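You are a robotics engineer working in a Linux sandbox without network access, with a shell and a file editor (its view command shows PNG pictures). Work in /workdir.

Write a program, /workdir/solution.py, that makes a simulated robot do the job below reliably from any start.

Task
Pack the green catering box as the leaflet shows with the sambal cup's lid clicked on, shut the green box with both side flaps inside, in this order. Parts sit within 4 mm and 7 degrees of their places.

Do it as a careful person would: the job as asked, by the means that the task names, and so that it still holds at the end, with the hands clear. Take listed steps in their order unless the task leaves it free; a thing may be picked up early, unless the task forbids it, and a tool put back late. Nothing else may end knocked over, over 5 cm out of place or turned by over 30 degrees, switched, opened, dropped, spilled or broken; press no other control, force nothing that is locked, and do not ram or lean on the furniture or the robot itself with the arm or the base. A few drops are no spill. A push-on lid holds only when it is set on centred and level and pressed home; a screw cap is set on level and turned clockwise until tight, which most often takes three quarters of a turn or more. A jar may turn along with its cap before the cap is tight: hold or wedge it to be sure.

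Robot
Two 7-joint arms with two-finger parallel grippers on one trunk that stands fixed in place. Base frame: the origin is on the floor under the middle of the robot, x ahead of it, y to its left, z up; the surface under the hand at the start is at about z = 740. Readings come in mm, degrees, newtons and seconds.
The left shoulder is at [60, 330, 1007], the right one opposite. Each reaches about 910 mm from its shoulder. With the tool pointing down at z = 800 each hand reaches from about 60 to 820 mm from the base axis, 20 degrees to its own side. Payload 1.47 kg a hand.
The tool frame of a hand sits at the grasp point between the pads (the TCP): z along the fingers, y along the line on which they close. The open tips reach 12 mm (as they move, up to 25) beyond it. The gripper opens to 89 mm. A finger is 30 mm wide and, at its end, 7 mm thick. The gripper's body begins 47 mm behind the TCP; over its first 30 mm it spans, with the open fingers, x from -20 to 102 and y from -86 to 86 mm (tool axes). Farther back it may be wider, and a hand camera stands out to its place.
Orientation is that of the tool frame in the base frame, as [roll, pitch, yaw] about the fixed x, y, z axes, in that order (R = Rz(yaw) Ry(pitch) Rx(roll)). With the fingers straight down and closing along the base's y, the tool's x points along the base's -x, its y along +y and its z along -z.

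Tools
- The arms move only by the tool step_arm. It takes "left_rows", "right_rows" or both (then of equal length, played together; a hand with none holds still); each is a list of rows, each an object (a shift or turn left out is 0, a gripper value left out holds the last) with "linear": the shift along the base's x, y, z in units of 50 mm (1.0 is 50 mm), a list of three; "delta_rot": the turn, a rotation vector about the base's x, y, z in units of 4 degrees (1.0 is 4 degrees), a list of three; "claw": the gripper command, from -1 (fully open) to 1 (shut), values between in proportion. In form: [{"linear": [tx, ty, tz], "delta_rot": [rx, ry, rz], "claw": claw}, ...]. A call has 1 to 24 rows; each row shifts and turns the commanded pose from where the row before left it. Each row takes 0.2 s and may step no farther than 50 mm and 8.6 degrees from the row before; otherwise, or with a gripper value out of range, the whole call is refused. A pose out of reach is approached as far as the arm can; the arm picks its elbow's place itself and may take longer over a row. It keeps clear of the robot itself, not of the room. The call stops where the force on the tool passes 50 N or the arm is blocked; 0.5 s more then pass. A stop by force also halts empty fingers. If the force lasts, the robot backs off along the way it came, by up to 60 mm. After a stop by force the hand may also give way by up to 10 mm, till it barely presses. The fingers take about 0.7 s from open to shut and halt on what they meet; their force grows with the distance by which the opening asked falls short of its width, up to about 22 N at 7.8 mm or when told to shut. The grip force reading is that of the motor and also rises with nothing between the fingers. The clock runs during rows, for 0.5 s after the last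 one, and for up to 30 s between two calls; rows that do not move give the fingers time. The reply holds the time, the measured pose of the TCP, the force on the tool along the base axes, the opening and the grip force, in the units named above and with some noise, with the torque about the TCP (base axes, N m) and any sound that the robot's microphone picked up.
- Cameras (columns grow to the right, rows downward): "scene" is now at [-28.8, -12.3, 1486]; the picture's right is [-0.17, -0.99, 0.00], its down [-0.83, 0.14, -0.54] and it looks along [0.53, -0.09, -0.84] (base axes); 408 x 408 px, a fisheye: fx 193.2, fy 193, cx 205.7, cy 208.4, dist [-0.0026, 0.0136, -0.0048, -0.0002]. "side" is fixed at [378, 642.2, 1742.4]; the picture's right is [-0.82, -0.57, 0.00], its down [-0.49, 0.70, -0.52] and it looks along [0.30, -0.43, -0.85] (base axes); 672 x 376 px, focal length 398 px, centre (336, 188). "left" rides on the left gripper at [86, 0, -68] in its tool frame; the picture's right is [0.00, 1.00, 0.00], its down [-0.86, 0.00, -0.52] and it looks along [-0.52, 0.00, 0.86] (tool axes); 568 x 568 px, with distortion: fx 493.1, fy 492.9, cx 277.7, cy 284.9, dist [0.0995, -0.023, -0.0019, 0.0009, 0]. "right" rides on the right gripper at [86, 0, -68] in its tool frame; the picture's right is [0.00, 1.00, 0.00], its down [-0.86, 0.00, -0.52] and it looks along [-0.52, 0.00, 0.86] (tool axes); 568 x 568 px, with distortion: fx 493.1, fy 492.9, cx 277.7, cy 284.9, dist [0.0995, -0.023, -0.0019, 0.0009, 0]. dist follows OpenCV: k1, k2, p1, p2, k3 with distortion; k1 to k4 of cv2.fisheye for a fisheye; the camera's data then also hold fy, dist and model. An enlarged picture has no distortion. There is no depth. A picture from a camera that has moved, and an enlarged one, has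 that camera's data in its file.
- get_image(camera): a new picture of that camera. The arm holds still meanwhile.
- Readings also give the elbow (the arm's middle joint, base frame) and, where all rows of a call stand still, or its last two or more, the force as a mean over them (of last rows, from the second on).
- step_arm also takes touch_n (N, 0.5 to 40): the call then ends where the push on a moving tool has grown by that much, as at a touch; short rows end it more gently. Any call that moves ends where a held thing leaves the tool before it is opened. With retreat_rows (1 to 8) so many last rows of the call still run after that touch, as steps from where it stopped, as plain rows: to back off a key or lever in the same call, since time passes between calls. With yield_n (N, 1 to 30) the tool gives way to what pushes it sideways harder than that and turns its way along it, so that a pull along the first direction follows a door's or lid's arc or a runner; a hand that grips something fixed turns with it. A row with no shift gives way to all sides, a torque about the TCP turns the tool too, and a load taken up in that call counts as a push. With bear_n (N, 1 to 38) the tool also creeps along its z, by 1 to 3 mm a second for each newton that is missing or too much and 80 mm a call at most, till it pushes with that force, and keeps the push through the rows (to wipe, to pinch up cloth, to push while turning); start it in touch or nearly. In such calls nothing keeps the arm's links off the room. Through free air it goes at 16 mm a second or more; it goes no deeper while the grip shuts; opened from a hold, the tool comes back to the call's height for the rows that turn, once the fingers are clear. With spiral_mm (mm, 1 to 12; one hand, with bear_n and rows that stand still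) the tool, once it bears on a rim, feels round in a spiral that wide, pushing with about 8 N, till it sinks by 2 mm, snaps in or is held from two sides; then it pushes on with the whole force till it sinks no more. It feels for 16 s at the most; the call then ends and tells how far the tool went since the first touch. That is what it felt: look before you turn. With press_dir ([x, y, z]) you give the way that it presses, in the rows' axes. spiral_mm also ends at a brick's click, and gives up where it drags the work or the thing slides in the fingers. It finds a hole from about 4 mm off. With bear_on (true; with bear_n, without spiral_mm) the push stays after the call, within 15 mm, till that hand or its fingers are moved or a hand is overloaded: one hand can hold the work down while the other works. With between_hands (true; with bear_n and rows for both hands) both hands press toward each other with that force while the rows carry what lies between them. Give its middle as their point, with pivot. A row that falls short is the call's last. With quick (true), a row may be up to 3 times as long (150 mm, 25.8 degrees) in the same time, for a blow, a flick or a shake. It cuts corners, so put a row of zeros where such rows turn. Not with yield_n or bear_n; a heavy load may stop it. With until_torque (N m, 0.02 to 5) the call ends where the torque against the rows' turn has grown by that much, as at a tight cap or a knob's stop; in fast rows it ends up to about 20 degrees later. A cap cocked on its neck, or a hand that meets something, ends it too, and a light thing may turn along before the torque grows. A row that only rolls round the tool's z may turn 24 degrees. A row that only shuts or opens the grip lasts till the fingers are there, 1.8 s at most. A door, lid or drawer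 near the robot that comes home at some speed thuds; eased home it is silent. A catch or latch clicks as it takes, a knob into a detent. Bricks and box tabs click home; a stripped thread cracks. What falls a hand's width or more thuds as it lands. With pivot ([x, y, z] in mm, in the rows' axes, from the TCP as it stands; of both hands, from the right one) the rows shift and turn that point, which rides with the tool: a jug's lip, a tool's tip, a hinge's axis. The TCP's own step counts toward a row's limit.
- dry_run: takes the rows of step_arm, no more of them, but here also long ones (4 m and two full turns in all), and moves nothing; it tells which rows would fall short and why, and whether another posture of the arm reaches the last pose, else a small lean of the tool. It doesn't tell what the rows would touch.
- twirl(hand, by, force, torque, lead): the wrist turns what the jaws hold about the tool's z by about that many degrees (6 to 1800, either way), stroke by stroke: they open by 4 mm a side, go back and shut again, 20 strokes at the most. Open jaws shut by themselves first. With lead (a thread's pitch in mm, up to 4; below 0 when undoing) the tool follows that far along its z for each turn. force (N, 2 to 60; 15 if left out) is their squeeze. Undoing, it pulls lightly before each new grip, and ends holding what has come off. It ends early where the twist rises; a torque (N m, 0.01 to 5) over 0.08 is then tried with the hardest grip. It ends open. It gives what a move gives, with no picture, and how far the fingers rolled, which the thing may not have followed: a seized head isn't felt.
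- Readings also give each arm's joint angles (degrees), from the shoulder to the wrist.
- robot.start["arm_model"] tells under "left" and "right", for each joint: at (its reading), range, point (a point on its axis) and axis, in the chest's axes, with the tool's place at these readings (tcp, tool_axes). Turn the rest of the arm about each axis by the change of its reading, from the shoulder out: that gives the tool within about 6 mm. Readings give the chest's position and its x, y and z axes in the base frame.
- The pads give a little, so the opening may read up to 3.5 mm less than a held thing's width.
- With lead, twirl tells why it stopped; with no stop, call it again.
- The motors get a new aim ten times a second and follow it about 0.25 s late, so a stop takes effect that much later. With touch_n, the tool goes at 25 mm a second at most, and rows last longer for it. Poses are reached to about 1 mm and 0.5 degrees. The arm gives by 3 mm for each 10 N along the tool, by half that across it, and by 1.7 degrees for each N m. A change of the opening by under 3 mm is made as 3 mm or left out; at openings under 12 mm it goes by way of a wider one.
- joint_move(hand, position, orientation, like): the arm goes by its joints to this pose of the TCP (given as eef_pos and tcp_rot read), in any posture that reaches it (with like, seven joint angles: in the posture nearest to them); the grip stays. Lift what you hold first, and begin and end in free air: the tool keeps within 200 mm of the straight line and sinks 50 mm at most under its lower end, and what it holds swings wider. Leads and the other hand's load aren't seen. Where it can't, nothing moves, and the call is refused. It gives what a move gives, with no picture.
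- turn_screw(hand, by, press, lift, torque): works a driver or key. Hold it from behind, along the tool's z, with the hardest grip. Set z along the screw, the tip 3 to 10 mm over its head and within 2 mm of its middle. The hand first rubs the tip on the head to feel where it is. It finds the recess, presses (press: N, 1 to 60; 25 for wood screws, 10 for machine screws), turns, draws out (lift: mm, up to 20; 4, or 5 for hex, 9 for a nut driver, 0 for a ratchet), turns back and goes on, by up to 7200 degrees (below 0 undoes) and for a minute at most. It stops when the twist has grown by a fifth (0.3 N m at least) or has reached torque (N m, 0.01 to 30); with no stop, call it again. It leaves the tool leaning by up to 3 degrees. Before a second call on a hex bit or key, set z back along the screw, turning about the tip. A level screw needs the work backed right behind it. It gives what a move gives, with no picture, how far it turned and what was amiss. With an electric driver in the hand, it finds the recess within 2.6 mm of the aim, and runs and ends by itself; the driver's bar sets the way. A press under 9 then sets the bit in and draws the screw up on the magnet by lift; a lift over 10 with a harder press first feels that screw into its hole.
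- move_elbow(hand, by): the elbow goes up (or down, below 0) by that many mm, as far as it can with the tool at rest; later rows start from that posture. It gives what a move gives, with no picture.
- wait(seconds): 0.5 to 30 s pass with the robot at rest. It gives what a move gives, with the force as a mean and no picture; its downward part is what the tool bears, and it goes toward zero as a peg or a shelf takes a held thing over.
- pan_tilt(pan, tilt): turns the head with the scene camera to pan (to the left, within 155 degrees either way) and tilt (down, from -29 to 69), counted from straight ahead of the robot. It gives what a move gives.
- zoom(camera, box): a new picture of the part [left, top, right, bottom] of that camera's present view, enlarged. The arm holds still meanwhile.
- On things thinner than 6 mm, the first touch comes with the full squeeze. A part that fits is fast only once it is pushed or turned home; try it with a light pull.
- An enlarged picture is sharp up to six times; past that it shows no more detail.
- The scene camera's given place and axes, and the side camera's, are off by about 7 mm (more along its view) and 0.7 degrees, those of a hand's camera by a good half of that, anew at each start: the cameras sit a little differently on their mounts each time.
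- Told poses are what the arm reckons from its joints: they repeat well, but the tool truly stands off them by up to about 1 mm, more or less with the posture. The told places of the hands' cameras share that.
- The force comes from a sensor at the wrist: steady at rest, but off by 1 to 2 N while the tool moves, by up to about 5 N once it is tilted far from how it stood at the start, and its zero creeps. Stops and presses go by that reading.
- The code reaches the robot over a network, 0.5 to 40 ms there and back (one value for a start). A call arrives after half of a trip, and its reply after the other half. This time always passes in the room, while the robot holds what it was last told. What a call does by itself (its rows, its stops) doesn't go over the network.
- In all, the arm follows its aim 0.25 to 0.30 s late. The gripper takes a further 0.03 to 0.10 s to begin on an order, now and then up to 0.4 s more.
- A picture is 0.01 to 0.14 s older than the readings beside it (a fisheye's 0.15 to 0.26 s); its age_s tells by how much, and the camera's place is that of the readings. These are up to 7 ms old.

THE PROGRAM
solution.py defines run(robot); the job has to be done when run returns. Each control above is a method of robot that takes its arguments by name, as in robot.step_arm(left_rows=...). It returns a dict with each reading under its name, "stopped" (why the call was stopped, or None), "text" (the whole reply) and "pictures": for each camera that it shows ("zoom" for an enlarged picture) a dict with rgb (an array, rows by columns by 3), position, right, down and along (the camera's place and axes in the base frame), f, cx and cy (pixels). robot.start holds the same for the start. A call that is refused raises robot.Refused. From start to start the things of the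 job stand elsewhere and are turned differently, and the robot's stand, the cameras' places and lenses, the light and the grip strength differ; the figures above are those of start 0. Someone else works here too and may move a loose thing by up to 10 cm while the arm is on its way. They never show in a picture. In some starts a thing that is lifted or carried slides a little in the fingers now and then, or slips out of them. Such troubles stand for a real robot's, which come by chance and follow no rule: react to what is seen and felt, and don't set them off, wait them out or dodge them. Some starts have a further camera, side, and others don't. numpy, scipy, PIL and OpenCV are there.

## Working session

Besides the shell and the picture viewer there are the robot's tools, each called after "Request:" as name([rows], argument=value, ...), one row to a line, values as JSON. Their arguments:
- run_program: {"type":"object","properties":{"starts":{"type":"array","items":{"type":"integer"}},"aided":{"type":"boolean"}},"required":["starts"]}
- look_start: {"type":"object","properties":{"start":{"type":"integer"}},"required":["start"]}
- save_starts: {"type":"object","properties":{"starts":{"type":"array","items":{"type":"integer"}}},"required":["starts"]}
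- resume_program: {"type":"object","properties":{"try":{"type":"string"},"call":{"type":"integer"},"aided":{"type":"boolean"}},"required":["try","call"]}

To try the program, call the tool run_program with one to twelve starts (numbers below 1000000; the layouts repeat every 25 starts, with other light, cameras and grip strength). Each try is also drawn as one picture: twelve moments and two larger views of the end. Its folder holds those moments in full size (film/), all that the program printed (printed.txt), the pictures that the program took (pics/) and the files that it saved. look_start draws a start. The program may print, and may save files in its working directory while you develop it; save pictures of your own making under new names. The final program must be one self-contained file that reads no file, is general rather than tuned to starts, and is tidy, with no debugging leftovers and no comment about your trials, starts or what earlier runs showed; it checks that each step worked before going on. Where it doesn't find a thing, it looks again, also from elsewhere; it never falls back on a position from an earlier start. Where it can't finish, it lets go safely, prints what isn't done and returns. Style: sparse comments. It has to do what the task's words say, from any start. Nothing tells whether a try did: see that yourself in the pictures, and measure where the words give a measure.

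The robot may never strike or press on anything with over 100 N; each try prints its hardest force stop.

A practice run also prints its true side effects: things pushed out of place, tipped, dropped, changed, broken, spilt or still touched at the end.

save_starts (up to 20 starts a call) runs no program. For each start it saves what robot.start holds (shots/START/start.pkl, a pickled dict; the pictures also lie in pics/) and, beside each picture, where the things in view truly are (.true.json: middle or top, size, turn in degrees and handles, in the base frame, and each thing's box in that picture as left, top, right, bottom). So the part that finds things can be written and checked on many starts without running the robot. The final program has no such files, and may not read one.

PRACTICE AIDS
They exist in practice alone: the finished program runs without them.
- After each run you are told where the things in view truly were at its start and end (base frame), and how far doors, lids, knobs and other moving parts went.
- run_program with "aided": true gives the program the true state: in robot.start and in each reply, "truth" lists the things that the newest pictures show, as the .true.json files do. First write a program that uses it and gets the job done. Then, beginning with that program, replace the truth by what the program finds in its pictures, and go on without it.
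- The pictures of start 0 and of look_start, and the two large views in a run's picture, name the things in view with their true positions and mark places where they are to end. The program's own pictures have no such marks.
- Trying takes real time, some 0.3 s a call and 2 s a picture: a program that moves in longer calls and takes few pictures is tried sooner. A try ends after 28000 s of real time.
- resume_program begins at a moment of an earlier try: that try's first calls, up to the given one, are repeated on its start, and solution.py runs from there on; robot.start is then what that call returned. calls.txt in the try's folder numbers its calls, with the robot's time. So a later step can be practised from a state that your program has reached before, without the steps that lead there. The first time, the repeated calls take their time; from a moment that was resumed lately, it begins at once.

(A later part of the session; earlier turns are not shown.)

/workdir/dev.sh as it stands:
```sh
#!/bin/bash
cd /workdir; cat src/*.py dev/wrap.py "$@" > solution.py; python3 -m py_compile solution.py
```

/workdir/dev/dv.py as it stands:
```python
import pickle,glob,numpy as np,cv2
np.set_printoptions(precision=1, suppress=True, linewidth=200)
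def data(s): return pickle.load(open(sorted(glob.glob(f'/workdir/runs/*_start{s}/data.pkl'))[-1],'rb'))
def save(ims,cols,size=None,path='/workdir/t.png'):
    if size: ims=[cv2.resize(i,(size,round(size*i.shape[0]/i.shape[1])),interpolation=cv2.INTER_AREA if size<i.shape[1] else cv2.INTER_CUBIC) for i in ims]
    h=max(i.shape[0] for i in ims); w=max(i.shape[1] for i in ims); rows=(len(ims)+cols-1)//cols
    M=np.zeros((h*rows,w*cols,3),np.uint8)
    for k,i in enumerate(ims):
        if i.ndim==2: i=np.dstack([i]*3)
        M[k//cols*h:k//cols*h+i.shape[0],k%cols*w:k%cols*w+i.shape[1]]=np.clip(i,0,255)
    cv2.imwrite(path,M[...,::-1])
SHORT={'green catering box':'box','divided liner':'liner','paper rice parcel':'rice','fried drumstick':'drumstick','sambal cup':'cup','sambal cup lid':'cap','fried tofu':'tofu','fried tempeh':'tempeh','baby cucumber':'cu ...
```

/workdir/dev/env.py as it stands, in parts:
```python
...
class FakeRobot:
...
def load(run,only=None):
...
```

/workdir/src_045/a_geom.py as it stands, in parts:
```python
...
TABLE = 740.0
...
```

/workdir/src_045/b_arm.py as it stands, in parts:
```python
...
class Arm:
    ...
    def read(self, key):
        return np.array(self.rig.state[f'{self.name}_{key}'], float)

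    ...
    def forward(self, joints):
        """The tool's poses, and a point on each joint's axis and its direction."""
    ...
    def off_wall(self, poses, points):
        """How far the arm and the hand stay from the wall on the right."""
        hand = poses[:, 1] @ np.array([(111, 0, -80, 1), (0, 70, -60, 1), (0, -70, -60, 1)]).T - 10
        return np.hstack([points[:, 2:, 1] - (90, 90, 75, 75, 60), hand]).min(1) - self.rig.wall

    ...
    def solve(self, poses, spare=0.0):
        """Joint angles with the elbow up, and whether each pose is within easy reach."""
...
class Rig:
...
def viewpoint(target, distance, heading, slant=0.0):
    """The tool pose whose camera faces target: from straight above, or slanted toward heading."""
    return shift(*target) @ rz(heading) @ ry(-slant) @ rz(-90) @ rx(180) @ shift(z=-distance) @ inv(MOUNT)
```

```bash
cd /workdir; cat dev/env.py; timeout 100 python3 - <<'E'
import pickle,glob,numpy as np
for s in sorted(int(p.split('/')[1]) for p in glob.glob('shots/*/start.pkl')):
    d=pickle.load(open(f'shots/{s}/start.pkl','rb'))
    print(s,s%25,*[f"{h[0]} {np.round(d[h+'_eef_pos']).astype(int).tolist()} {np.round(d[h+'_tcp_rot']).astype(int).tolist()} {np.round(d[h+'_joint angles']).astype(int).tolist()} e{np.round(d[h+'_elbow']).astype(int).tolist()}".replace(', ',',') for h in ('left','right')])
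E
```

```text
import sys,time; sys.path.insert(0,'/workdir/dev')
from dv import *
import os
exec(''.join(open(f'/workdir/src/{n}').read() for n in sorted(os.listdir('/workdir/src')) if n.endswith('.py')))
np.set_printoptions(precision=1, suppress=True, linewidth=200)
STARTS=(0,1,2,4,5,8,10,14,15,17,18)
class FakeRobot:
    def __init__(s,start): s.start=start
def setup(k):
    d=data(k); rig=Rig(FakeRobot(d['start'])); views={}
    for s in d['shots']:
        arm=getattr(rig,s['hand']); rig.state[arm.name+'_grip_width']=s['width']
        v=views[SHORT.get(s['tag'],s['tag']),s['hand'][0]]=View(arm,s['pic']); v.near=[]
    T={SHORT[n]:shift(*t['centre'][:2],t['foot_top_z'][0])@rz(t['yaw']) for n,t in d['truth'].items() if n in SHORT}
    return rig,views,T
def balance(rig,V):
    for a in rig.arms:
        px=np.concatenate([v.raw[:350:4,::4].reshape(-1,3) for key,v in V.items() if v.arm is a and key[0].startswith('sur')])+1
        a.grey=(np.median(px/px[:,1:2],0)*np.median(px[:,1])).astype(np.float32)
def draw(v,parts,im=None,z=1,col=(255,0,255),cover=(),common=False):
    if im is None: im=cv2.resize(((np.asarray(v.picture['rgb'])/255.)**0.8*255).astype(np.uint8),None,fx=z,fy=z,interpolation=cv2.INTER_CUBIC)
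    a,b,s,n=v.outline(parts,4 if z==1 else 2,common=common); P=np.vstack(parts); P=P[a]+s*(P[b]-P[a]); uv=v.project(P)[~hidden(list(cover),P,v.camera[:3,3])]
    for u in ((uv+0.5)*z-0.5).round().astype(int):
        if 0<=u[0]<im.shape[1] and 0<=u[1]<im.shape[0]: im[u[1]:u[1]+1+(z>2),u[0]:u[0]+1+(z>2)]=col
    return im
def crop(v,P,half,im,z):
    u=(v.project(P)*z).astype(int); h=half*z; im=np.pad(im,((h,h),(h,h),(0,0))); u=np.clip(u,0,568*z-1); return im[u[1]:u[1]+2*h,u[0]:u[0]+2*h]
def calibrated(k):
    rig,V,T=setup(k); balance(rig,V); f=f'/workdir/data/cal{k}.npy'
    if os.path.exists(f): x=np.load(f)
    else:
        sc=Scene(); sc.at=T; ft=[]; terms=[]
        for key,v in V.items():
            i=0 if v.arm is rig.left else 6
            def cam(x,v=v,i=i): return nudged(v.tool@v.arm.told_mount,x[i:i+6])
            terms.append((v,'box',v.fingers(),lambda x,cam=cam:(cam(x),[apply(T['box']@shift(x[12],x[13],0)@rz(x[14]),p) for p in box_form(105+x[15],[0,0])])))
            terms.append((v,'liner',v.fingers()+sc.blocks('liner'),lambda x,cam=cam:(cam(x),[apply(T['liner']@shift(x[16],x[17],0)@rz(x[18]),FORMS['liner'][0])])))
            if key[0].startswith('sur'): ft.append((v,'fingers',carried(v.tool,[finger_blocks(v.width)[i] for i in (1,6)]),lambda x,v=v,cam=cam:(cam(x),[apply(v.tool,p) for p in pad_form(v.width)])))
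        x,q,n=adjust(ft,np.zeros(12),[3,3,5,.3,.3,.3]*2,[45,30,15,6,3,3])
        x,q,n=adjust(terms+ft,np.r_[x,np.zeros(7)],[5,5,8,1,1,1]*2+[3,3,1,2]+[3,3,1],[10,6,3,3]); np.save(f,x)
    rig.left.mount=nudged(rig.left.told_mount,x[:6]); rig.right.mount=nudged(rig.right.told_mount,x[6:12])
    return rig,V,T
SH={v:k for k,v in SHORT.items()}
def load(run,only=None):
    import glob,pickle
    d=pickle.load(open(glob.glob(f'/workdir/runs/*{run}/shots.pkl')[-1] if '_' in run else sorted(glob.glob(f'/workdir/runs/*_start{run}/shots.pkl'))[-1],'rb'))
    rig=Rig(FakeRobot(d['start'])); V=[]
    for s in d['shots']:
        if only is not None and len(V) not in only: V.append(None); continue
        arm=getattr(rig,s['hand']); rig.state[arm.name+'_grip_width']=s['width']; arm.load=s['load'] and Load(s['load'][0],s['load'][1],Scene().shape(s['load'][0]),None,None); s['pic']['rgb']=cv2.imdecode(s['pic']['rgb'],1)
        v=View(arm,s['pic']); v.near=s.get('near',[]); v.s=s; v.index=len(V); arm.mount=s['mount']; arm.grey=s['grey']; V.append(v)
        v.T={n:shift(*t['centre'][:2],t['foot_top_z'][0])@rz(t['yaw']) for n,t in s['truth'].items() if n in SH}
    return rig,V
def bright(v,z=1,g=0.6): return cv2.resize(((np.asarray(v.picture['rgb'])/255.)**g*255).astype(np.uint8),None,fx=z,fy=z,interpolation=cv2.INTER_CUBIC)
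0 0 l [403,228,1076] [-180,0,-180] [36,-24,-16,122,-6,82,-157] e[8,386,1295] r [374,-114,1099] [180,0,-180] [49,-19,-12,114,-4,85,-142] e[38,-373,1301]
1 1 l [409,216,1024] [-180,0,-180] [82,-38,-50,127,-28,81,-136] e[79,488,1259] r [451,-103,1038] [-180,0,180] [30,-5,0,111,0,74,-150] e[82,-317,1304]
2 2 l [407,220,1041] [180,0,-180] [83,-39,-49,125,-28,84,-136] e[79,491,1257] r [385,-72,1094] [180,0,180] [37,-12,2,109,0,83,-142] e[51,-335,1304]
3 3 l [417,202,1093] [-180,0,-180] [38,-20,-14,115,-5,84,-155] e[28,372,1300] r [377,-108,1094] [180,0,-180] [50,-18,-13,114,-4,84,-141] e[42,-370,1301]
4 4 l [358,158,1101] [-180,0,-180] [61,-28,-23,119,-11,87,-139] e[31,425,1288] r [430,-171,1057] [180,0,180] [84,-26,-50,117,-20,81,-139] e[90,-430,1286]
5 5 l [421,192,1064] [180,0,180] [38,-19,-15,119,-5,79,-155] e[33,369,1301] r [444,-128,1026] [180,0,-180] [54,-9,-25,116,-4,72,-149] e[77,-344,1304]
6 6 l [460,222,1050] [180,0,-180] [70,-20,-47,116,-15,78,-152] e[74,405,1295] r [433,-164,1062] [-180,0,180] [85,-24,-50,115,-18,81,-140] e[93,-421,1288]
7 7 l [426,180,1050] [180,0,-180] [39,-17,-15,120,-4,76,-154] e[40,363,1302] r [439,-147,1030] [180,0,180] [83,-19,-50,118,-15,74,-142] e[93,-397,1295]
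8 8 l [365,141,1098] [-180,0,-180] [61,-25,-22,118,-9,86,-139] e[39,410,1293] r [282,-522,1062] [180,0,-180] [-46,-36,4,133,2,83,136] e[-28,-231,1274]
9 9 l [356,163,1101] [180,0,-180] [59,-29,-22,120,-10,88,-140] e[25,425,1287] r [278,-527,1008] [-180,0,180] [-48,-37,4,142,3,74,135] e[-27,-229,1273]
10 10 l [424,185,1032] [-180,0,-180] [39,-17,-15,123,-5,74,-154] e[38,365,1302] r [262,-543,1035] [180,0,180] [-43,-37,-3,138,-2,79,135] e[-39,-240,1273]
11 11 l [401,229,1038] [180,0,180] [37,-25,-17,128,-7,76,-157] e[6,389,1294] r [424,-188,1011] [-180,0,-180] [81,-28,-50,126,-22,74,-139] e[83,-444,1281]
12 12 l [429,175,1080] [-180,0,180] [39,-16,-14,114,-4,81,-154] e[44,359,1303] r [266,-540,1096] [180,0,180] [-42,-35,-2,127,-1,88,136] e[-36,-246,1276]
13 13 l [405,224,1085] [-180,0,-180] [36,-24,-15,120,-6,83,-157] e[11,383,1296] r [445,-126,1056] [-180,0,-180] [47,-9,-17,112,-3,77,-150] e[74,-338,1304]
14 14 l [451,107,1019] [180,0,-180] [27,-5,2,114,0,71,-150] e[81,317,1304] r [392,-246,1063] [180,0,-180] [75,-41,-42,125,-26,88,-139] e[51,-496,1254]
15 15 l [437,155,1051] [180,0,-180] [40,-13,-14,116,-3,76,-152] e[56,349,1304] r [376,-108,1096] [180,0,-180] [51,-18,-13,114,-4,84,-141] e[42,-370,1301]
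16 16 l [443,223,1085] [180,0,180] [64,-21,-39,113,-13,84,-152] e[59,406,1295] r [430,-171,1024] [-180,0,-180] [59,-18,-32,122,-10,73,-148] e[61,-383,1300]
17 17 l [432,165,1055] [180,0,-180] [40,-14,-14,117,-4,77,-153] e[50,355,1303] r [505,-314,992] [-180,0,-180] [83,-23,-72,118,-23,71,-160] e[98,-433,1284]
18 18 l [431,169,1076] [180,0,-180] [39,-15,-14,114,-4,80,-153] e[47,356,1303] r [466,-255,1000] [180,0,180] [95,-43,-66,122,-39,82,-137] e[124,-510,1235]
19 19 l [396,239,1061] [180,0,-180] [82,-44,-46,124,-30,89,-135] e[73,509,1244] r [454,-89,1011] [180,0,180] [26,-3,6,113,0,70,-149] e[91,-309,1302]
20 20 l [464,226,1032] [180,0,180] [74,-20,-51,118,-16,76,-152] e[79,410,1293] r [545,-222,993] [-180,0,-180] [-62,34,91,105,-35,78,-142] e[185,-450,1249]
21 21 l [406,221,1079] [180,0,180] [37,-23,-15,120,-6,82,-156] e[13,382,1296] r [439,-147,1009] [180,0,-180] [83,-18,-51,121,-15,71,-142] e[94,-395,1296]
22 22 l [444,132,1047] [180,0,180] [56,-10,-26,114,-5,76,-149] e[75,348,1304] r [499,-276,1014] [180,0,-180] [74,-15,-61,116,-14,72,-162] e[90,-391,1297]
23 23 l [413,209,1037] [180,0,-180] [38,-21,-16,126,-6,75,-155] e[22,378,1298] r [445,-126,1053] [-180,0,-180] [47,-9,-17,112,-3,77,-150] e[74,-338,1304]
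24 24 l [402,229,1096] [180,0,-180] [78,-36,-43,117,-24,91,-139] e[65,477,1266] r [451,-105,1043] [180,0,180] [32,-6,-2,111,0,75,-150] e[81,-319,1304]
27 2 l [389,301,1063] [-180,0,-180] [29,-31,-18,128,-9,82,-165] e[-26,397,1284] r [442,-137,1035] [180,0,-180] [83,-16,-50,116,-13,75,-142] e[94,-384,1298]
41 16 l [416,262,1035] [-180,0,-180] [38,-25,-23,128,-10,76,-160] e[11,395,1293] r [433,-165,1029] [180,0,-180] [83,-23,-50,120,-18,76,-140] e[89,-419,1289]
52 2 l [410,216,1029] [-180,0,180] [38,-22,-17,128,-6,74,-156] e[17,382,1297] r [447,-122,1060] [-180,0,-180] [43,-8,-14,110,-2,78,-150] e[75,-333,1304]
66 16 l [419,197,1076] [-180,0,-180] [38,-20,-15,118,-5,81,-155] e[29,371,1300] r [378,-103,1095] [-180,0,-180] [52,-17,-14,113,-4,84,-141] e[46,-368,1302]
77 2 l [400,232,1062] [-180,0,-180] [36,-26,-16,125,-7,80,-157] e[3,389,1293] r [439,-146,1067] [-180,0,-180] [87,-20,-51,112,-16,81,-140] e[97,-401,1294]
91 16 l [452,299,1032] [-180,0,-180] [72,-32,-54,122,-26,80,-152] e[59,466,1272] r [429,-174,1040] [-180,0,-180] [57,-18,-30,121,-9,75,-149] e[56,-383,1300]
116 16 l [422,274,1041] [180,0,180] [44,-26,-29,126,-12,77,-160] e[16,407,1291] r [436,-152,1033] [180,0,-180] [83,-20,-50,118,-16,76,-141] e[92,-403,1294]
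141 16 l [423,188,1074] [180,0,-180] [87,-31,-50,116,-23,86,-137] e[93,454,1276] r [435,-157,1065] [180,0,180] [86,-22,-50,114,-17,81,-140] e[94,-414,1291]
166 16 l [414,207,1028] [-180,0,-180] [38,-21,-16,127,-6,73,-155] e[23,378,1298] r [432,-166,1007] [180,0,-180] [83,-23,-51,124,-19,72,-140] e[90,-419,1290]
191 16 l [467,280,1018] [180,0,-180] [-84,50,116,119,-43,89,-136] e[128,532,1214] r [438,-148,1032] [180,0,-180] [83,-19,-50,118,-15,75,-142] e[93,-398,1295]
```

```bash
cd /workdir; export OMP_NUM_THREADS=1 OPENBLAS_NUM_THREADS=1; cat > dev/w1.py <<'E'
from env import *
import pickle,glob
for s in sorted(int(p.split('/')[2]) for p in glob.glob('../shots/*/start.pkl')):
    d=pickle.load(open(f'../shots/{s}/start.pkl','rb')); rig=Rig(FakeRobot(d)); arm=rig.right
    goal=viewpoint([420,-250,TABLE],500,0,0); q=arm.solve(goal)[0][0]
    poses,points,_=arm.forward(np.linspace(arm.read('joint angles'),q,25))
    print(s,s%25,arm.read('joint angles').round(),q.round(),'miny',points[:,2:,1].min(0).round(),'start',points[0,2:,1].round(),'room',arm.off_wall(poses,points).min().round(),arm.off_wall(poses,points)[0].round(),'z',poses[:,2,3].min().round())
E
cd dev; timeout 200 python3 w1.py | sed -E 's/\. +/ /g; s/\.\]/]/g; s/  +/ /g'
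```

```text
0 0 [ 49 -19 -12 114 -4 85 -142] [ 20 -52 0 141 -12 62 23] miny [-427 -409 -280 -280 -250] start [-402 -373 -161 -161 -114] room -17.0 8.0 z 1099.0
1 1 [ 30 -5 -0 111 0 74 -150] [ 20 -52 0 141 -12 62 23] miny [-411 -399 -280 -280 -250] start [-343 -317 -141 -141 -103] room -1.0 67.0 z 1037.0
2 2 [ 37 -12 2 109 0 83 -142] [ 20 -52 0 141 -12 62 23] miny [-412 -399 -280 -280 -250] start [-367 -335 -119 -119 -72] room -2.0 43.0 z 1094.0
3 3 [ 50 -18 -13 114 -4 84 -141] [ 20 -52 0 141 -12 62 23] miny [-427 -410 -280 -280 -250] start [-400 -370 -155 -155 -108] room -17.0 10.0 z 1094.0
4 4 [ 84 -26 -50 117 -20 81 -139] [ 20 -52 0 141 -12 62 23] miny [-478 -460 -293 -293 -250] start [-456 -429 -221 -221 -171] room -68.0 -46.0 z 1057.0
5 5 [ 54 -9 -25 116 -4 72 -149] [ 20 -52 0 141 -12 62 23] miny [-424 -410 -280 -280 -250] start [-369 -343 -167 -167 -127] room -14.0 41.0 z 1025.0
6 6 [ 85 -24 -50 115 -18 81 -140] [ 20 -52 0 141 -12 62 23] miny [-475 -457 -292 -292 -250] start [-449 -422 -214 -214 -164] room -65.0 -39.0 z 1062.0
7 7 [ 83 -19 -50 118 -15 74 -142] [ 20 -52 0 141 -12 62 23] miny [-463 -447 -289 -289 -250] start [-424 -397 -195 -195 -147] room -53.0 -14.0 z 1030.0
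8 8 [-46 -36 4 133 2 83 136] [ 20 -52 0 141 -12 62 23] miny [-411 -399 -470 -470 -523] start [-204 -232 -470 -470 -523] room -103.0 -103.0 z 1062.0
9 9 [-48 -37 4 142 3 74 135] [ 20 -52 0 141 -12 62 23] miny [-411 -399 -474 -474 -527] start [-200 -229 -474 -474 -527] room -107.0 -107.0 z 1008.0
10 10 [-43 -37 -3 138 -2 79 135] [ 20 -52 0 141 -12 62 23] miny [-410 -399 -490 -490 -543] start [-210 -240 -490 -490 -543] room -123.0 -123.0 z 1034.0
11 11 [ 81 -28 -50 126 -22 74 -139] [ 20 -52 0 141 -12 62 23] miny [-481 -465 -296 -296 -252] start [-467 -444 -237 -237 -187] room -71.0 -57.0 z 1010.0
12 12 [-42 -35 -2 127 -1 88 136] [ 20 -52 0 141 -12 62 23] miny [-410 -399 -488 -488 -540] start [-216 -246 -488 -488 -540] room -120.0 -120.0 z 1095.0
13 13 [ 47 -9 -17 112 -3 77 -150] [ 20 -52 0 141 -12 62 23] miny [-418 -403 -280 -280 -250] start [-363 -338 -165 -165 -126] room -8.0 47.0 z 1056.0
14 14 [ 75 -41 -42 125 -26 88 -139] [ 20 -52 0 141 -12 62 23] miny [-515 -496 -311 -311 -261] start [-515 -496 -296 -296 -246] room -105.0 -105.0 z 1063.0
15 15 [ 51 -18 -13 114 -4 84 -141] [ 20 -52 0 141 -12 62 23] miny [-428 -410 -280 -280 -250] start [-400 -370 -155 -155 -108] room -18.0 10.0 z 1096.0
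16 16 [ 59 -18 -32 122 -10 73 -148] [ 20 -52 0 141 -12 62 23] miny [-437 -422 -282 -282 -250] start [-406 -383 -211 -211 -171] room -27.0 4.0 z 1024.0
17 17 [ 83 -23 -72 118 -23 71 -160] [ 20 -52 0 141 -12 62 23] miny [-470 -463 -347 -347 -314] start [-442 -433 -341 -341 -314] room -60.0 -32.0 z 992.0
18 18 [ 95 -43 -66 122 -39 82 -137] [ 20 -52 0 141 -12 62 23] miny [-534 -519 -341 -341 -284] start [-530 -510 -307 -307 -255] room -124.0 -120.0 z 1000.0
19 19 [ 26 -3 6 113 0 70 -149] [ 20 -52 0 141 -12 62 23] miny [-410 -399 -280 -280 -250] start [-336 -309 -128 -128 -89] room -0.0 74.0 z 1011.0
20 20 [ -62 34 91 105 -35 78 -142] [ 20 -52 0 141 -12 62 23] miny [-476 -450 -280 -280 -250] start [-476 -450 -269 -269 -222] room -66.0 -66.0 z 941.0
21 21 [ 83 -18 -51 121 -15 71 -142] [ 20 -52 0 141 -12 62 23] miny [-462 -446 -289 -289 -250] start [-421 -395 -194 -194 -147] room -52.0 -11.0 z 1009.0
22 22 [ 74 -15 -61 116 -14 72 -162] [ 20 -52 0 141 -12 62 23] miny [-448 -439 -319 -319 -278] start [-402 -391 -300 -300 -276] room -38.0 8.0 z 1014.0
23 23 [ 47 -9 -17 112 -3 77 -150] [ 20 -52 0 141 -12 62 23] miny [-418 -404 -280 -280 -250] start [-363 -338 -165 -165 -127] room -8.0 47.0 z 1053.0
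24 24 [ 32 -6 -2 111 -0 75 -150] [ 20 -52 0 141 -12 62 23] miny [-410 -399 -280 -280 -250] start [-345 -319 -143 -143 -105] room -0.0 65.0 z 1042.0
27 2 [ 83 -16 -50 116 -13 75 -142] [ 20 -52 0 141 -12 62 23] miny [-459 -443 -287 -287 -250] start [-412 -385 -184 -184 -138] room -49.0 -2.0 z 1035.0
41 16 [ 83 -23 -50 120 -18 76 -140] [ 20 -52 0 141 -12 62 23] miny [-471 -454 -291 -291 -250] start [-445 -419 -214 -214 -166] room -61.0 -35.0 z 1029.0
52 2 [ 43 -8 -14 110 -2 78 -150] [ 20 -52 0 141 -12 62 23] miny [-414 -401 -280 -280 -250] start [-358 -333 -160 -160 -122] room -4.0 52.0 z 1060.0
66 16 [ 52 -17 -14 113 -4 84 -141] [ 20 -52 0 141 -12 62 23] miny [-429 -411 -280 -280 -250] start [-399 -368 -151 -151 -103] room -19.0 11.0 z 1095.0
77 2 [ 87 -20 -51 112 -16 81 -140] [ 20 -52 0 141 -12 62 23] miny [-468 -451 -290 -290 -250] start [-430 -401 -194 -194 -146] room -58.0 -20.0 z 1067.0
91 16 [ 57 -18 -30 121 -9 75 -149] [ 20 -52 0 141 -12 62 23] miny [-435 -420 -281 -281 -250] start [-405 -383 -214 -214 -175] room -25.0 5.0 z 1040.0
116 16 [ 83 -20 -50 118 -16 76 -141] [ 20 -52 0 141 -12 62 23] miny [-466 -449 -289 -289 -250] start [-430 -403 -199 -199 -151] room -56.0 -20.0 z 1034.0
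141 16 [ 86 -22 -50 114 -17 81 -140] [ 20 -52 0 141 -12 62 23] miny [-472 -455 -291 -291 -250] start [-441 -414 -206 -206 -157] room -62.0 -31.0 z 1065.0
166 16 [ 83 -23 -51 124 -19 72 -140] [ 20 -52 0 141 -12 62 23] miny [-471 -454 -292 -292 -250] start [-443 -419 -215 -215 -166] room -61.0 -33.0 z 1007.0
191 16 [ 83 -19 -50 118 -15 75 -142] [ 20 -52 0 141 -12 62 23] miny [-464 -447 -289 -289 -250] start [-425 -398 -195 -195 -148] room -54.0 -15.0 z 1032.0
```

View /workdir/runs/045_start27/film.png

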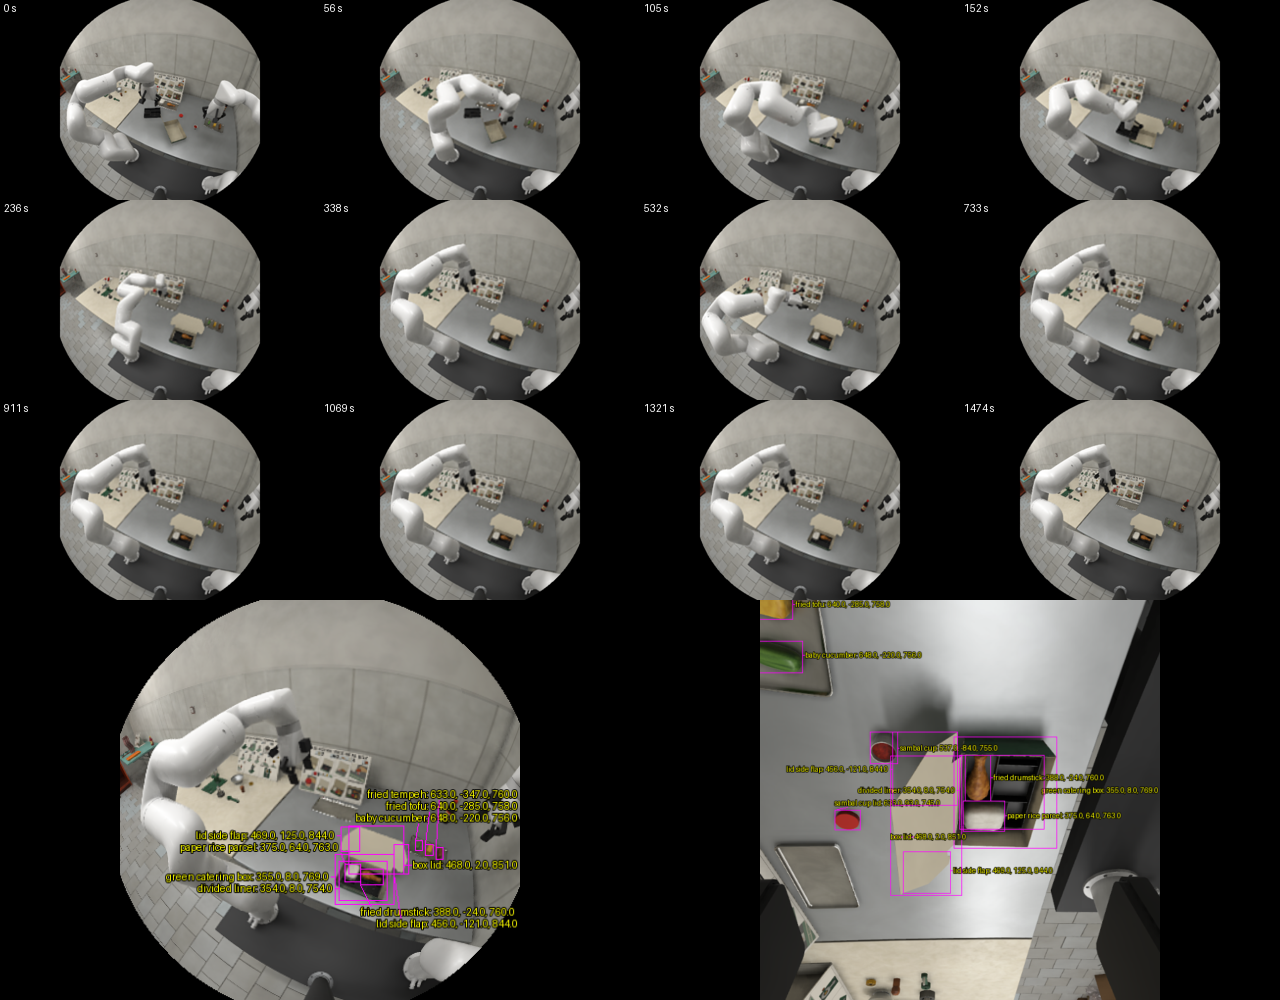

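```bash
cd /workdir; ls runs/045_start27/pics | grep png | tr '\n' ' ' | cut -c1-1500; echo; awk '{print $1,$2,substr($4,1,5)}' runs/045_start27/calls.txt | sed -n '20,260p' | tr '\n' ';' | cut -c1-4000; cat mo.py
```

```text
000_left.png 000_right.png 000_scene.png 000_side.png 002_left.png 005_right.png 007_left.png 009_right.png 012_left.png 014_right.png 018_left.png 022_right.png 026_left.png 030_left.png 033_left.png 043_left.png 045_left.png 048_left.png 050_left.png 054_left.png 061_left.png 068_left.png 080_left.png 082_left.png 085_left.png 089_right.png 092_right.png 094_right.png 098_left.png 101_left.png 106_left.png 115_left.png 116_right.png 125_left.png 128_left.png 135_left.png 138_left.png 145_left.png 149_left.png 154_left.png 156_left.png 166_left.png 168_left.png 171_left.png 174_left.png 180_left.png 185_left.png 192_left.png 195_left.png 203_left.png 205_left.png 209_right.png 217_right.png 223_right.png 231_right.png 232_left.png 236_right.png 248_right.png 250_right.png 252_right.png 256_left.png 259_right.png 263_left.png 266_right.png 270_left.png 273_right.png 277_left.png 280_right.png 283_left.png 287_right.png 290_left.png 293_right.png 296_left.png 300_right.png 303_left.png 306_right.png 310_left.png 313_left.png 315_left.png 319_right.png 322_left.png 325_right.png 329_left.png 332_right.png 335_left.png 339_right.png 342_left.png 345_right.png 348_left.png 351_right.png 355_left.png 358_right.png 361_left.png 364_right.png 368_left.png 371_right.png 374_left.png 378_left.png 380_left.png 383_right.png 386_left.png 389_right.png 393_left.png 396_right.png 399_left.png 402_right.png 406_left.png 409_right.png 412_left.png 415_left.png 418_right.png 421_left.png 425

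20 52.0 joint;21 52.0 get_i;22 53.5 step_;23 55.8 joint;24 55.8 get_i;25 56.8 step_;26 59.1 step_;27 59.1 get_i;28 60.1 step_;29 61.2 wait;30 62.5 step_;31 64.2 step_;32 65.5 joint;33 69.6 joint;34 71.0 step_;35 71.0 get_i;36 74.3 joint;37 74.3 get_i;38 76.3 joint;39 76.3 get_i;40 80.6 joint;41 80.6 get_i;42 82.0 step_;43 84.2 joint;44 84.2 get_i;45 85.1 step_;46 87.5 step_;47 88.3 step_;48 89.0 step_;49 89.8 step_;50 89.8 get_i;51 90.8 step_;52 91.9 wait;53 93.2 step_;54 96.7 step_;55 97.6 joint;56 97.6 get_i;57 99.2 step_;58 100.0 step_;59 100.7 step_;60 101.5 step_;61 102.9 step_;62 103.9 step_;63 105.5 step_;64 107.7 joint;65 109.1 step_;66 109.1 get_i;67 111.0 joint;68 111.0 get_i;69 115.1 joint;70 115.2 get_i;71 117.2 joint;72 120.2 joint;73 120.2 get_i;74 125.1 joint;75 125.2 get_i;76 126.4 joint;77 126.4 get_i;78 133.7 joint;79 136.2 joint;80 136.2 get_i;81 137.6 step_;82 139.8 joint;83 139.8 get_i;84 140.6 step_;85 143.0 step_;86 143.8 step_;87 143.8 get_i;88 145.0 step_;89 146.0 wait;90 147.4 step_;91 151.9 step_;92 153.0 joint;93 154.6 step_;94 155.5 joint;95 155.6 get_i;96 155.6 get_i;97 157.2 step_;98 158.0 step_;99 159.4 step_;100 160.3 step_;101 162.7 step_;102 165.2 joint;103 166.5 step_;104 166.6 get_i;105 170.1 joint;106 170.1 get_i;107 175.2 step_;108 176.2 joint;109 177.8 step_;110 178.8 joint;111 179.7 joint;112 179.8 get_i;113 180.8 step_;114 185.3 joint;115 185.4 get_i;116 186.3 step_;117 188.7 step_;118 189.5 step_;119 190.2 step_;120 191.0 step_;121 191.1 get_i;122 192.1 step_;123 193.1 wait;124 194.4 step_;125 194.5 get_i;126 200.7 step_;127 201.9 joint;128 204.1 step_;129 204.1 get_i;130 205.7 step_;131 205.7 get_i;132 206.7 step_;133 207.5 step_;134 208.3 step_;135 209.7 step_;136 210.6 step_;137 212.2 step_;138 215.1 joint;139 216.3 step_;140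 216.3 get_i;141 219.8 joint;142 219.8 get_i;143 223.4 joint;144 223.4 get_i;145 225.2 step_;146 226.5 joint;147 226.6 get_i;148 227.5 step_;149 229.8 step_;150 230.6 step_;151 231.4 step_;152 232.2 step_;153 232.2 get_i;154 233.2 step_;155 234.2 wait;156 235.6 step_;157 235.6 get_i;158 241.1 step_;159 242.3 step_;160 243.4 joint;161 244.6 step_;162 245.8 joint;163 246.7 step_;164 246.7 get_i;165 248.5 step_;166 248.5 get_i;167 249.5 step_;168 250.3 step_;169 251.7 step_;170 252.6 step_;171 254.2 step_;172 256.1 joint;173 257.7 step_;174 257.7 get_i;175 261.2 joint;176 261.2 get_i;177 267.3 joint;178 272.3 joint;179 272.3 get_i;180 273.5 step_;181 278.6 joint;182 280.4 joint;183 283.4 step_;184 284.4 joint;185 285.2 step_;186 285.2 get_i;187 286.2 step_;188 288.6 step_;189 289.4 step_;190 290.1 step_;191 290.9 step_;192 290.9 get_i;193 291.9 step_;194 293.0 wait;195 294.4 step_;196 300.3 step_;197 302.5 step_;198 303.7 joint;199 303.8 get_i;200 304.1 get_i;201 309.8 step_;202 311.2 step_;203 312.3 joint;204 312.3 get_i;205 313.9 step_;206 314.6 step_;207 315.4 step_;208 316.2 step_;209 317.6 step_;210 318.6 step_;211 320.2 step_;212 322.9 step_;213 326.4 joint;214 327.6 step_;215 327.6 get_i;216 329.4 joint;217 329.5 get_i;218 332.6 joint;219 332.7 get_i;220 338.4 joint;221 343.3 joint;222 343.3 get_i;223 350.2 joint;224 352.7 joint;225 352.7 get_i;226 357.8 joint;227 362.2 joint;228 362.3 get_i;229 368.8 joint;230 372.1 joint;231 372.2 get_i;232 378.6 joint;233 383.5 joint;234 383.5 get_i;235 391.4 joint;236 393.8 joint;237 393.9 get_i;238 399.4 joint;239 401.6 joint;240 401.6 get_i;241 405.4 joint;242 408.0 joint;243 408.0 get_i;244 412.2 joint;245 414.9 joint;246 414.9 get_i;247 419.4 joint;248 421.1 joint;249 421.1 get_i;250 424.8 joint;251 426.8 joint;252 426.8 get_i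;253 431.7 joint;254 434.2 joint;255 434.2 get_i;256 440.1 joint;257 442.7 joint;258 442.7 get_i;259 449.4 joint;260 451.2 joint;
import sys
from PIL import Image
# mo.py dir cols size names... (suffix :r rotates by 180)
d,cols,size=sys.argv[1],int(sys.argv[2]),int(sys.argv[3]); names=sys.argv[4:]
ims=[]
for n in names:
    r=n.endswith(':r'); n=n[:-2] if r else n
    im=Image.open(f'{d}/{n}' + ('' if n.endswith('.png') else '.png')).convert('RGB')
    if r: im=im.rotate(180)
    ims.append(im.resize((size,round(size*im.height/im.width)),Image.LANCZOS))
h=max(i.height for i in ims); rows=(len(ims)+cols-1)//cols
M=Image.new('RGB',(size*cols,h*rows))
for i,im in enumerate(ims): M.paste(im,((i%cols)*size,(i//cols)*h))
M.save('/workdir/t.png')
```

```bash
cd /workdir; python3 mo.py runs/045_start27/pics 5 300 026_left 030_left 033_left 043_left 045_left 048_left 050_left 054_left 061_left 068_left 080_left 085_left 089_right 094_right 125_left 203_left 205_left 209_right 217_right 223_right 231_right 232_left 236_right 248_right 250_right
```

```text
(no output)
```

View /workdir/t.png

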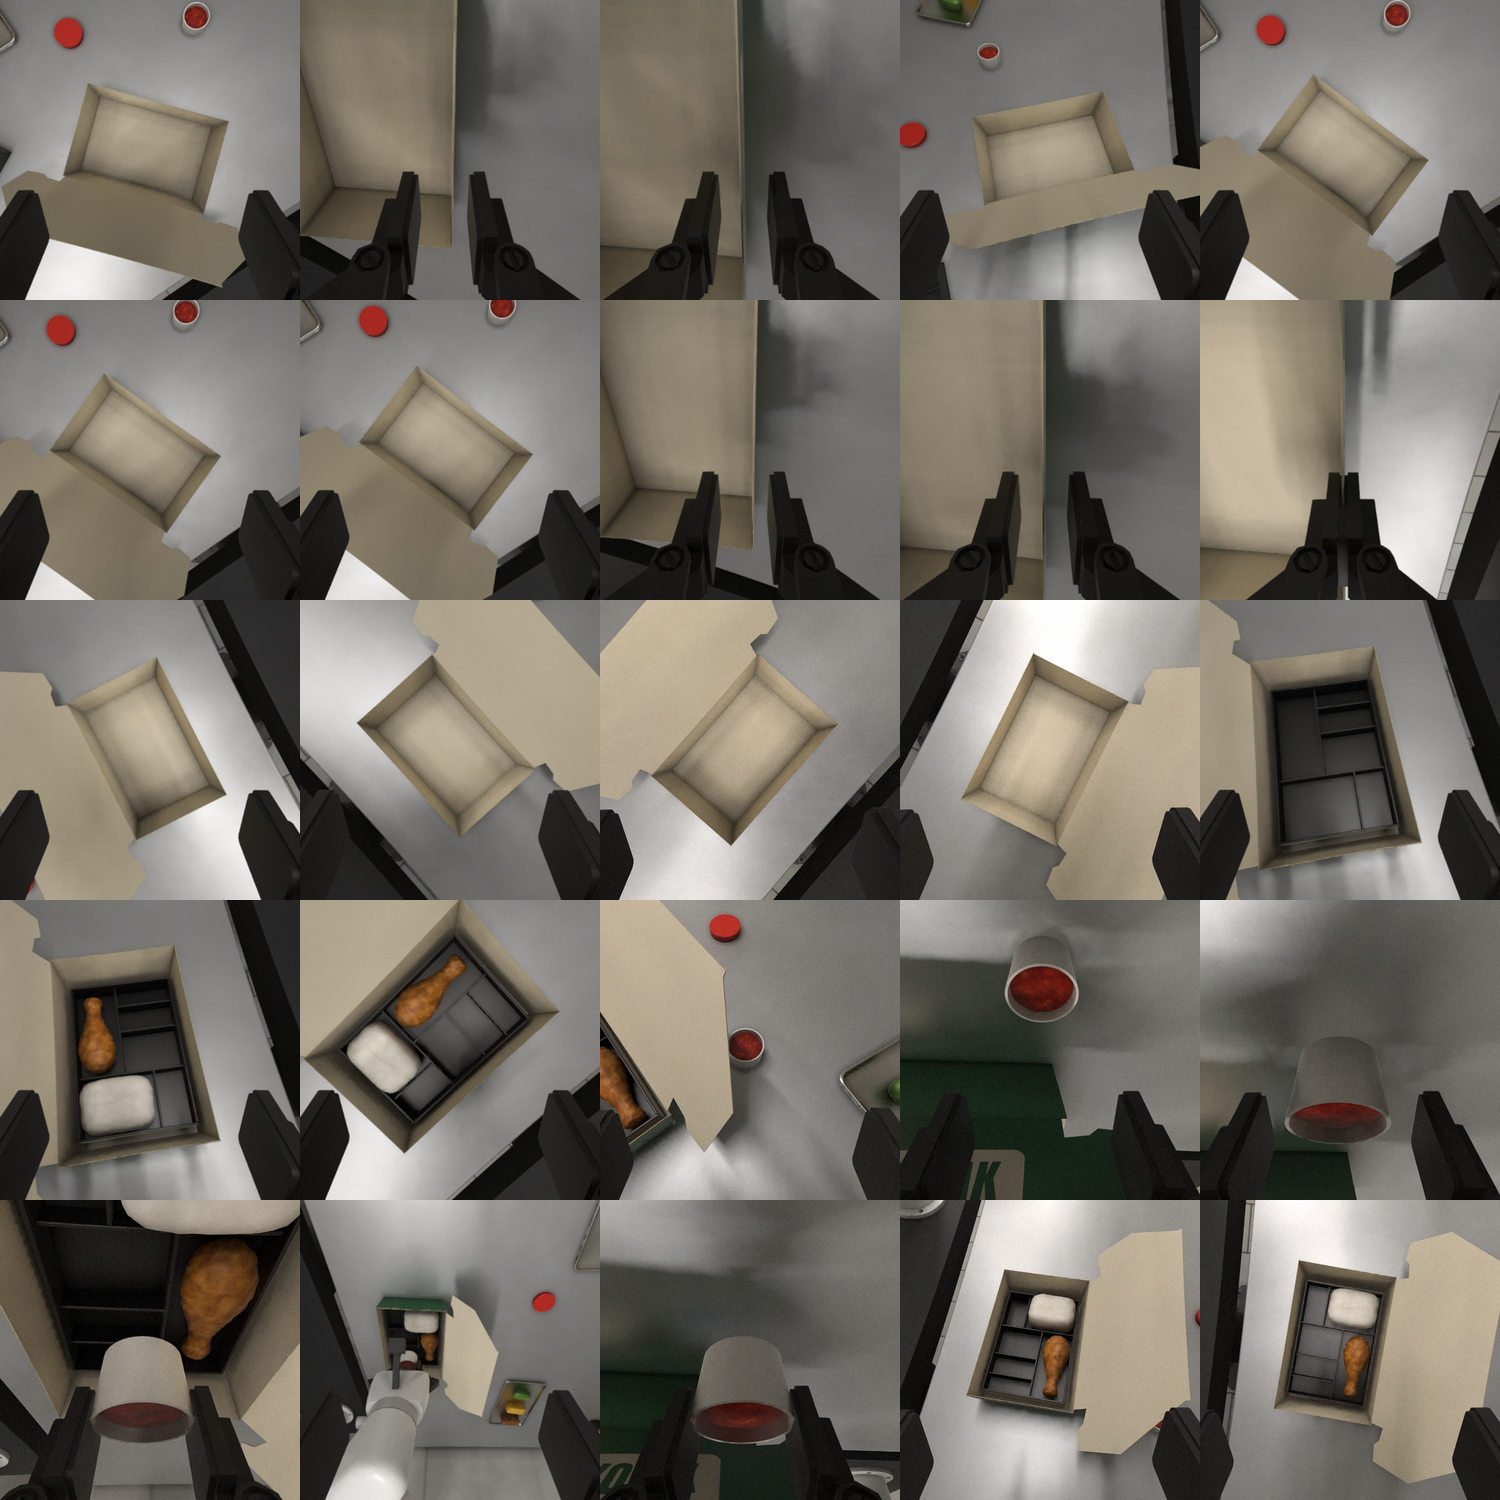

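```bash
cd /workdir; export OMP_NUM_THREADS=1 OPENBLAS_NUM_THREADS=1; cat > dev/w1.py <<'E'
from env import *
import pickle,glob
goals={'s1':viewpoint([420,-250,TABLE],500,0,0),'s2':viewpoint([590,-280,TABLE],500,0,12),'s3':viewpoint([690,-280,TABLE],500,0,3),'s4':viewpoint([720,0,TABLE],480,25,5)}
for s in sorted(int(p.split('/')[2]) for p in glob.glob('../shots/*/start.pkl')):
    d=pickle.load(open(f'../shots/{s}/start.pkl','rb')); rig=Rig(FakeRobot(d)); arm=rig.right; out=[]
    for k,goal in goals.items():
        q=arm.solve(goal)[0][0]
        if s==0: print(k,q.round(),goal[:3,3])
        poses,points,_=arm.forward(np.linspace(arm.read('joint angles'),q,25)); r=arm.off_wall(poses,points)
        out.append(f"{r.min():.0f}/{poses[:,2,3].min():.0f}")
    print(s,arm.read('joint angles').round()[:3],f'{r[0]:.0f}',*out)
E
cd dev; timeout 200 python3 w1.py | sed -E 's/\. +/ /g; s/\.\]/]/g; s/  +/ /g'; cd ..; echo 'WALL[0]=420' > dev/short.py; ./dev.sh dev/short.py
```

```text
s1 [ 20 -52 0 141 -12 62 23] [ 381.7 -250 1137.3]
s2 [ 9 -43 0 147 -11 34 16] [ 469.9 -280 1120.6]
s3 [ 6 -6 0 110 -5 42 9] [ 630.9 -280 1134.7]
s4 [27 11 0 94 -2 38 3] [ 655.6 -30 1112.5]
0 [ 49 -19 -12] 8 -17/1099 2/1098 8/1099 8/1099
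1 [30 -5 -0] 67 -1/1037 39/1037 67/1037 67/1037
2 [ 37 -12 2] 43 -2/1094 27/1094 43/1094 43/1094
3 [ 50 -18 -13] 10 -17/1094 3/1094 10/1094 10/1094
4 [ 84 -26 -50] -46 -68/1057 -53/1057 -46/1057 -46/1057
5 [ 54 -9 -25] 41 -14/1025 12/1025 41/1025 41/1025
6 [ 85 -24 -50] -39 -65/1062 -49/1062 -39/1062 -39/1062
7 [ 83 -19 -50] -14 -53/1030 -33/1030 -14/1030 -14/1030
8 [-46 -36 4] -103 -103/1062 -103/1062 -103/1062 -103/1062
9 [-48 -37 4] -107 -107/1008 -107/1008 -107/1008 -107/1008
10 [-43 -37 -3] -123 -123/1034 -123/1034 -123/1034 -123/1034
11 [ 81 -28 -50] -57 -71/1010 -60/1010 -57/1010 -57/1010
12 [-42 -35 -2] -120 -120/1095 -120/1091 -120/1095 -120/1095
13 [ 47 -9 -17] 47 -8/1056 20/1056 47/1056 47/1056
14 [ 75 -41 -42] -105 -105/1063 -105/1063 -105/1063 -105/1063
15 [ 51 -18 -13] 10 -18/1096 2/1096 10/1096 10/1096
16 [ 59 -18 -32] 4 -27/1024 -7/1024 4/1024 4/1024
17 [ 83 -23 -72] -32 -60/992 -43/992 -32/992 -32/992
18 [ 95 -43 -66] -120 -124/1000 -121/1000 -120/1000 -120/1000
19 [26 -3 6] 74 -0/1011 44/1011 73/1011 74/1011
20 [-62 34 91] -66 -66/941 -66/923 -66/938 -66/941
21 [ 83 -18 -51] -11 -52/1009 -31/1009 -11/1009 -11/1009
22 [ 74 -15 -61] 8 -38/1014 -15/1014 8/1014 8/1014
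23 [ 47 -9 -17] 47 -8/1053 20/1053 47/1053 47/1053
24 [32 -6 -2] 65 -0/1042 38/1042 65/1042 65/1042
27 [ 83 -16 -50] -2 -49/1035 -27/1035 -2/1035 -2/1035
41 [ 83 -23 -50] -35 -61/1029 -45/1029 -35/1029 -35/1029
52 [ 43 -8 -14] 52 -4/1060 25/1060 52/1060 52/1060
66 [ 52 -17 -14] 11 -19/1095 2/1095 11/1095 11/1095
77 [ 87 -20 -51] -20 -58/1067 -38/1067 -20/1067 -20/1067
91 [ 57 -18 -30] 5 -25/1040 -5/1040 5/1040 5/1040
116 [ 83 -20 -50] -20 -56/1034 -36/1034 -20/1034 -20/1034
141 [ 86 -22 -50] -31 -62/1065 -45/1065 -31/1065 -31/1065
166 [ 83 -23 -51] -33 -61/1007 -44/1007 -33/1007 -33/1007
191 [ 83 -19 -50] -15 -54/1032 -33/1032 -15/1032 -15/1032
```

Request:
run_program(starts=[27], aided=true)

```text
start 27: the program ran to its end; ended at 392 s after 272 calls; force stops 0; side effects: meal cup lid is still touched; picture: runs/047_start27/film.png
truly, at the start (base frame, mm): green catering box middle [413.0, 93.0, 769.0], turned 41.0 degrees; divided liner middle [543.0, 384.0, 753.0], turned -62.0 degrees; paper rice parcel middle [736.0, 353.0, 764.0], turned -91.0 degrees; baby cucumber middle [648.0, -220.0, 756.0], turned -17.0 degrees; fried drumstick middle [735.0, 243.0, 760.0], turned -83.0 degrees; sambal cup middle [537.0, -82.0, 755.0], turned 150.0 degrees; fried tofu middle [640.0, -285.0, 758.0], turned -102.0 degrees; fried tempeh middle [633.0, -347.0, 760.0], turned -93.0 degrees; sambal cup lid middle [636.0, 93.0, 745.0], turned -65.0 degrees; lid side flap middle [451.0, 237.0, 856.0], turned to -0.0 degrees (shut 101.0, open 0.0); box lid middle [357.0, 159.0, 865.0], turned to -8.1 degrees (shut 97.0, open 0.0); lid side flap middle [265.0, 77.0, 856.0], turned to -0.0 degrees (shut 101.0, open 0.0); shallow steel dish middle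 [640.0, -285.0, 746.0], turned -97.0 degrees
truly, at the end (base frame, mm): green catering box middle [370.0, -1.0, 769.0], turned -89.0 degrees; divided liner middle [367.0, -1.0, 754.0], turned -89.0 degrees; paper rice parcel middle [385.0, 55.0, 763.0], turned 91.0 degrees; baby cucumber middle [648.0, -220.0, 756.0], turned -17.0 degrees; fried drumstick middle [402.0, -31.0, 760.0], turned -90.0 degrees; sambal cup middle [342.0, -1.0, 758.0], turned -124.0 degrees; fried tofu middle [640.0, -285.0, 758.0], turned -102.0 degrees; fried tempeh middle [633.0, -347.0, 760.0], turned -93.0 degrees; sambal cup lid middle [341.0, -4.0, 817.0], turned -91.0 degrees; box lid middle [457.0, 0.0, 864.0], turned to -9.1 degrees (shut 97.0, open 0.0); lid side flap middle [456.0, -123.0, 856.0], turned to -0.0 degrees (shut 101.0, open 0.0); lid side flap middle [454.0, 123.0, 856.0], turned to -0.0 degrees (shut 101.0, open 0.0); shallow steel dish middle [640.0, -285.0, 746.0], turned -97.0 degrees
truly, parts that move: lid side flap turns from 101 (shut) to 0 (open) degrees: -0 at the start, -0 to -0 on the way, -0 at the end; box lid turns from 97 (shut) to 0 (open) degrees: -8.1 at the start, -9.1 to -8.1 on the way, -9.1 at the end; lid side flap turns from 101 (shut) to 0 (open) degrees: -0 at the start, -0 to -0 on the way, -0 at the end; lid side flap turns from 101 (shut) to 0 (open) degrees: -0 at the start, -0 to -0 on the way, -0 at the end; lid side flap turns from 101 (shut) to 0 (open) degrees: -0 at the start, -0 to -0 on the way, -0 at the end; lid side flap turns from 101 (shut) to 0 (open) degrees: -0 at the start, -0 to -0 on the way, -0 at the end; lid side flap turns from 101 (shut) to 0 (open) degrees: -0 at the start, -0 to -0 on the way, -0 at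 the end; lid side flap turns from 101 (shut) to 0 (open) degrees: -0 at the start, -0 to -0 on the way, -0 at the end
Trying again: stopped in row 4 (left hand): the force on the tool changed by as much as was asked; the commanded pose now lies on the row's line, as far along as the tool got
   like=joints.tolist())['stopped']
                         ^^^^^^^^^^^^^^^^^^^^^
  File "solution.py", line 1954, in call
    if _time.time()-BEGAN>WALL[0]: raise RuntimeError('wall time is up')
                                   ^^^^^^^^^^^^^^^^^^^^^^^^^^^^^^^^^^^^^
RuntimeError: wall time is up

t=392 cpu=56 line[-0.1 -3.  -0.5]0 drum[-0.3 -2.  -0.5]-1 rice[ 0.1 -1.7 -1.5]0 cup[-0.9 -3.5 -1.5] cap[ 2.1 -4.5 44.5] tofu[246.3 290.   -1. ]-13 temp[277.7 281.9  -0.5]-4 cucu[279.4 314.9  -1. ]72
```

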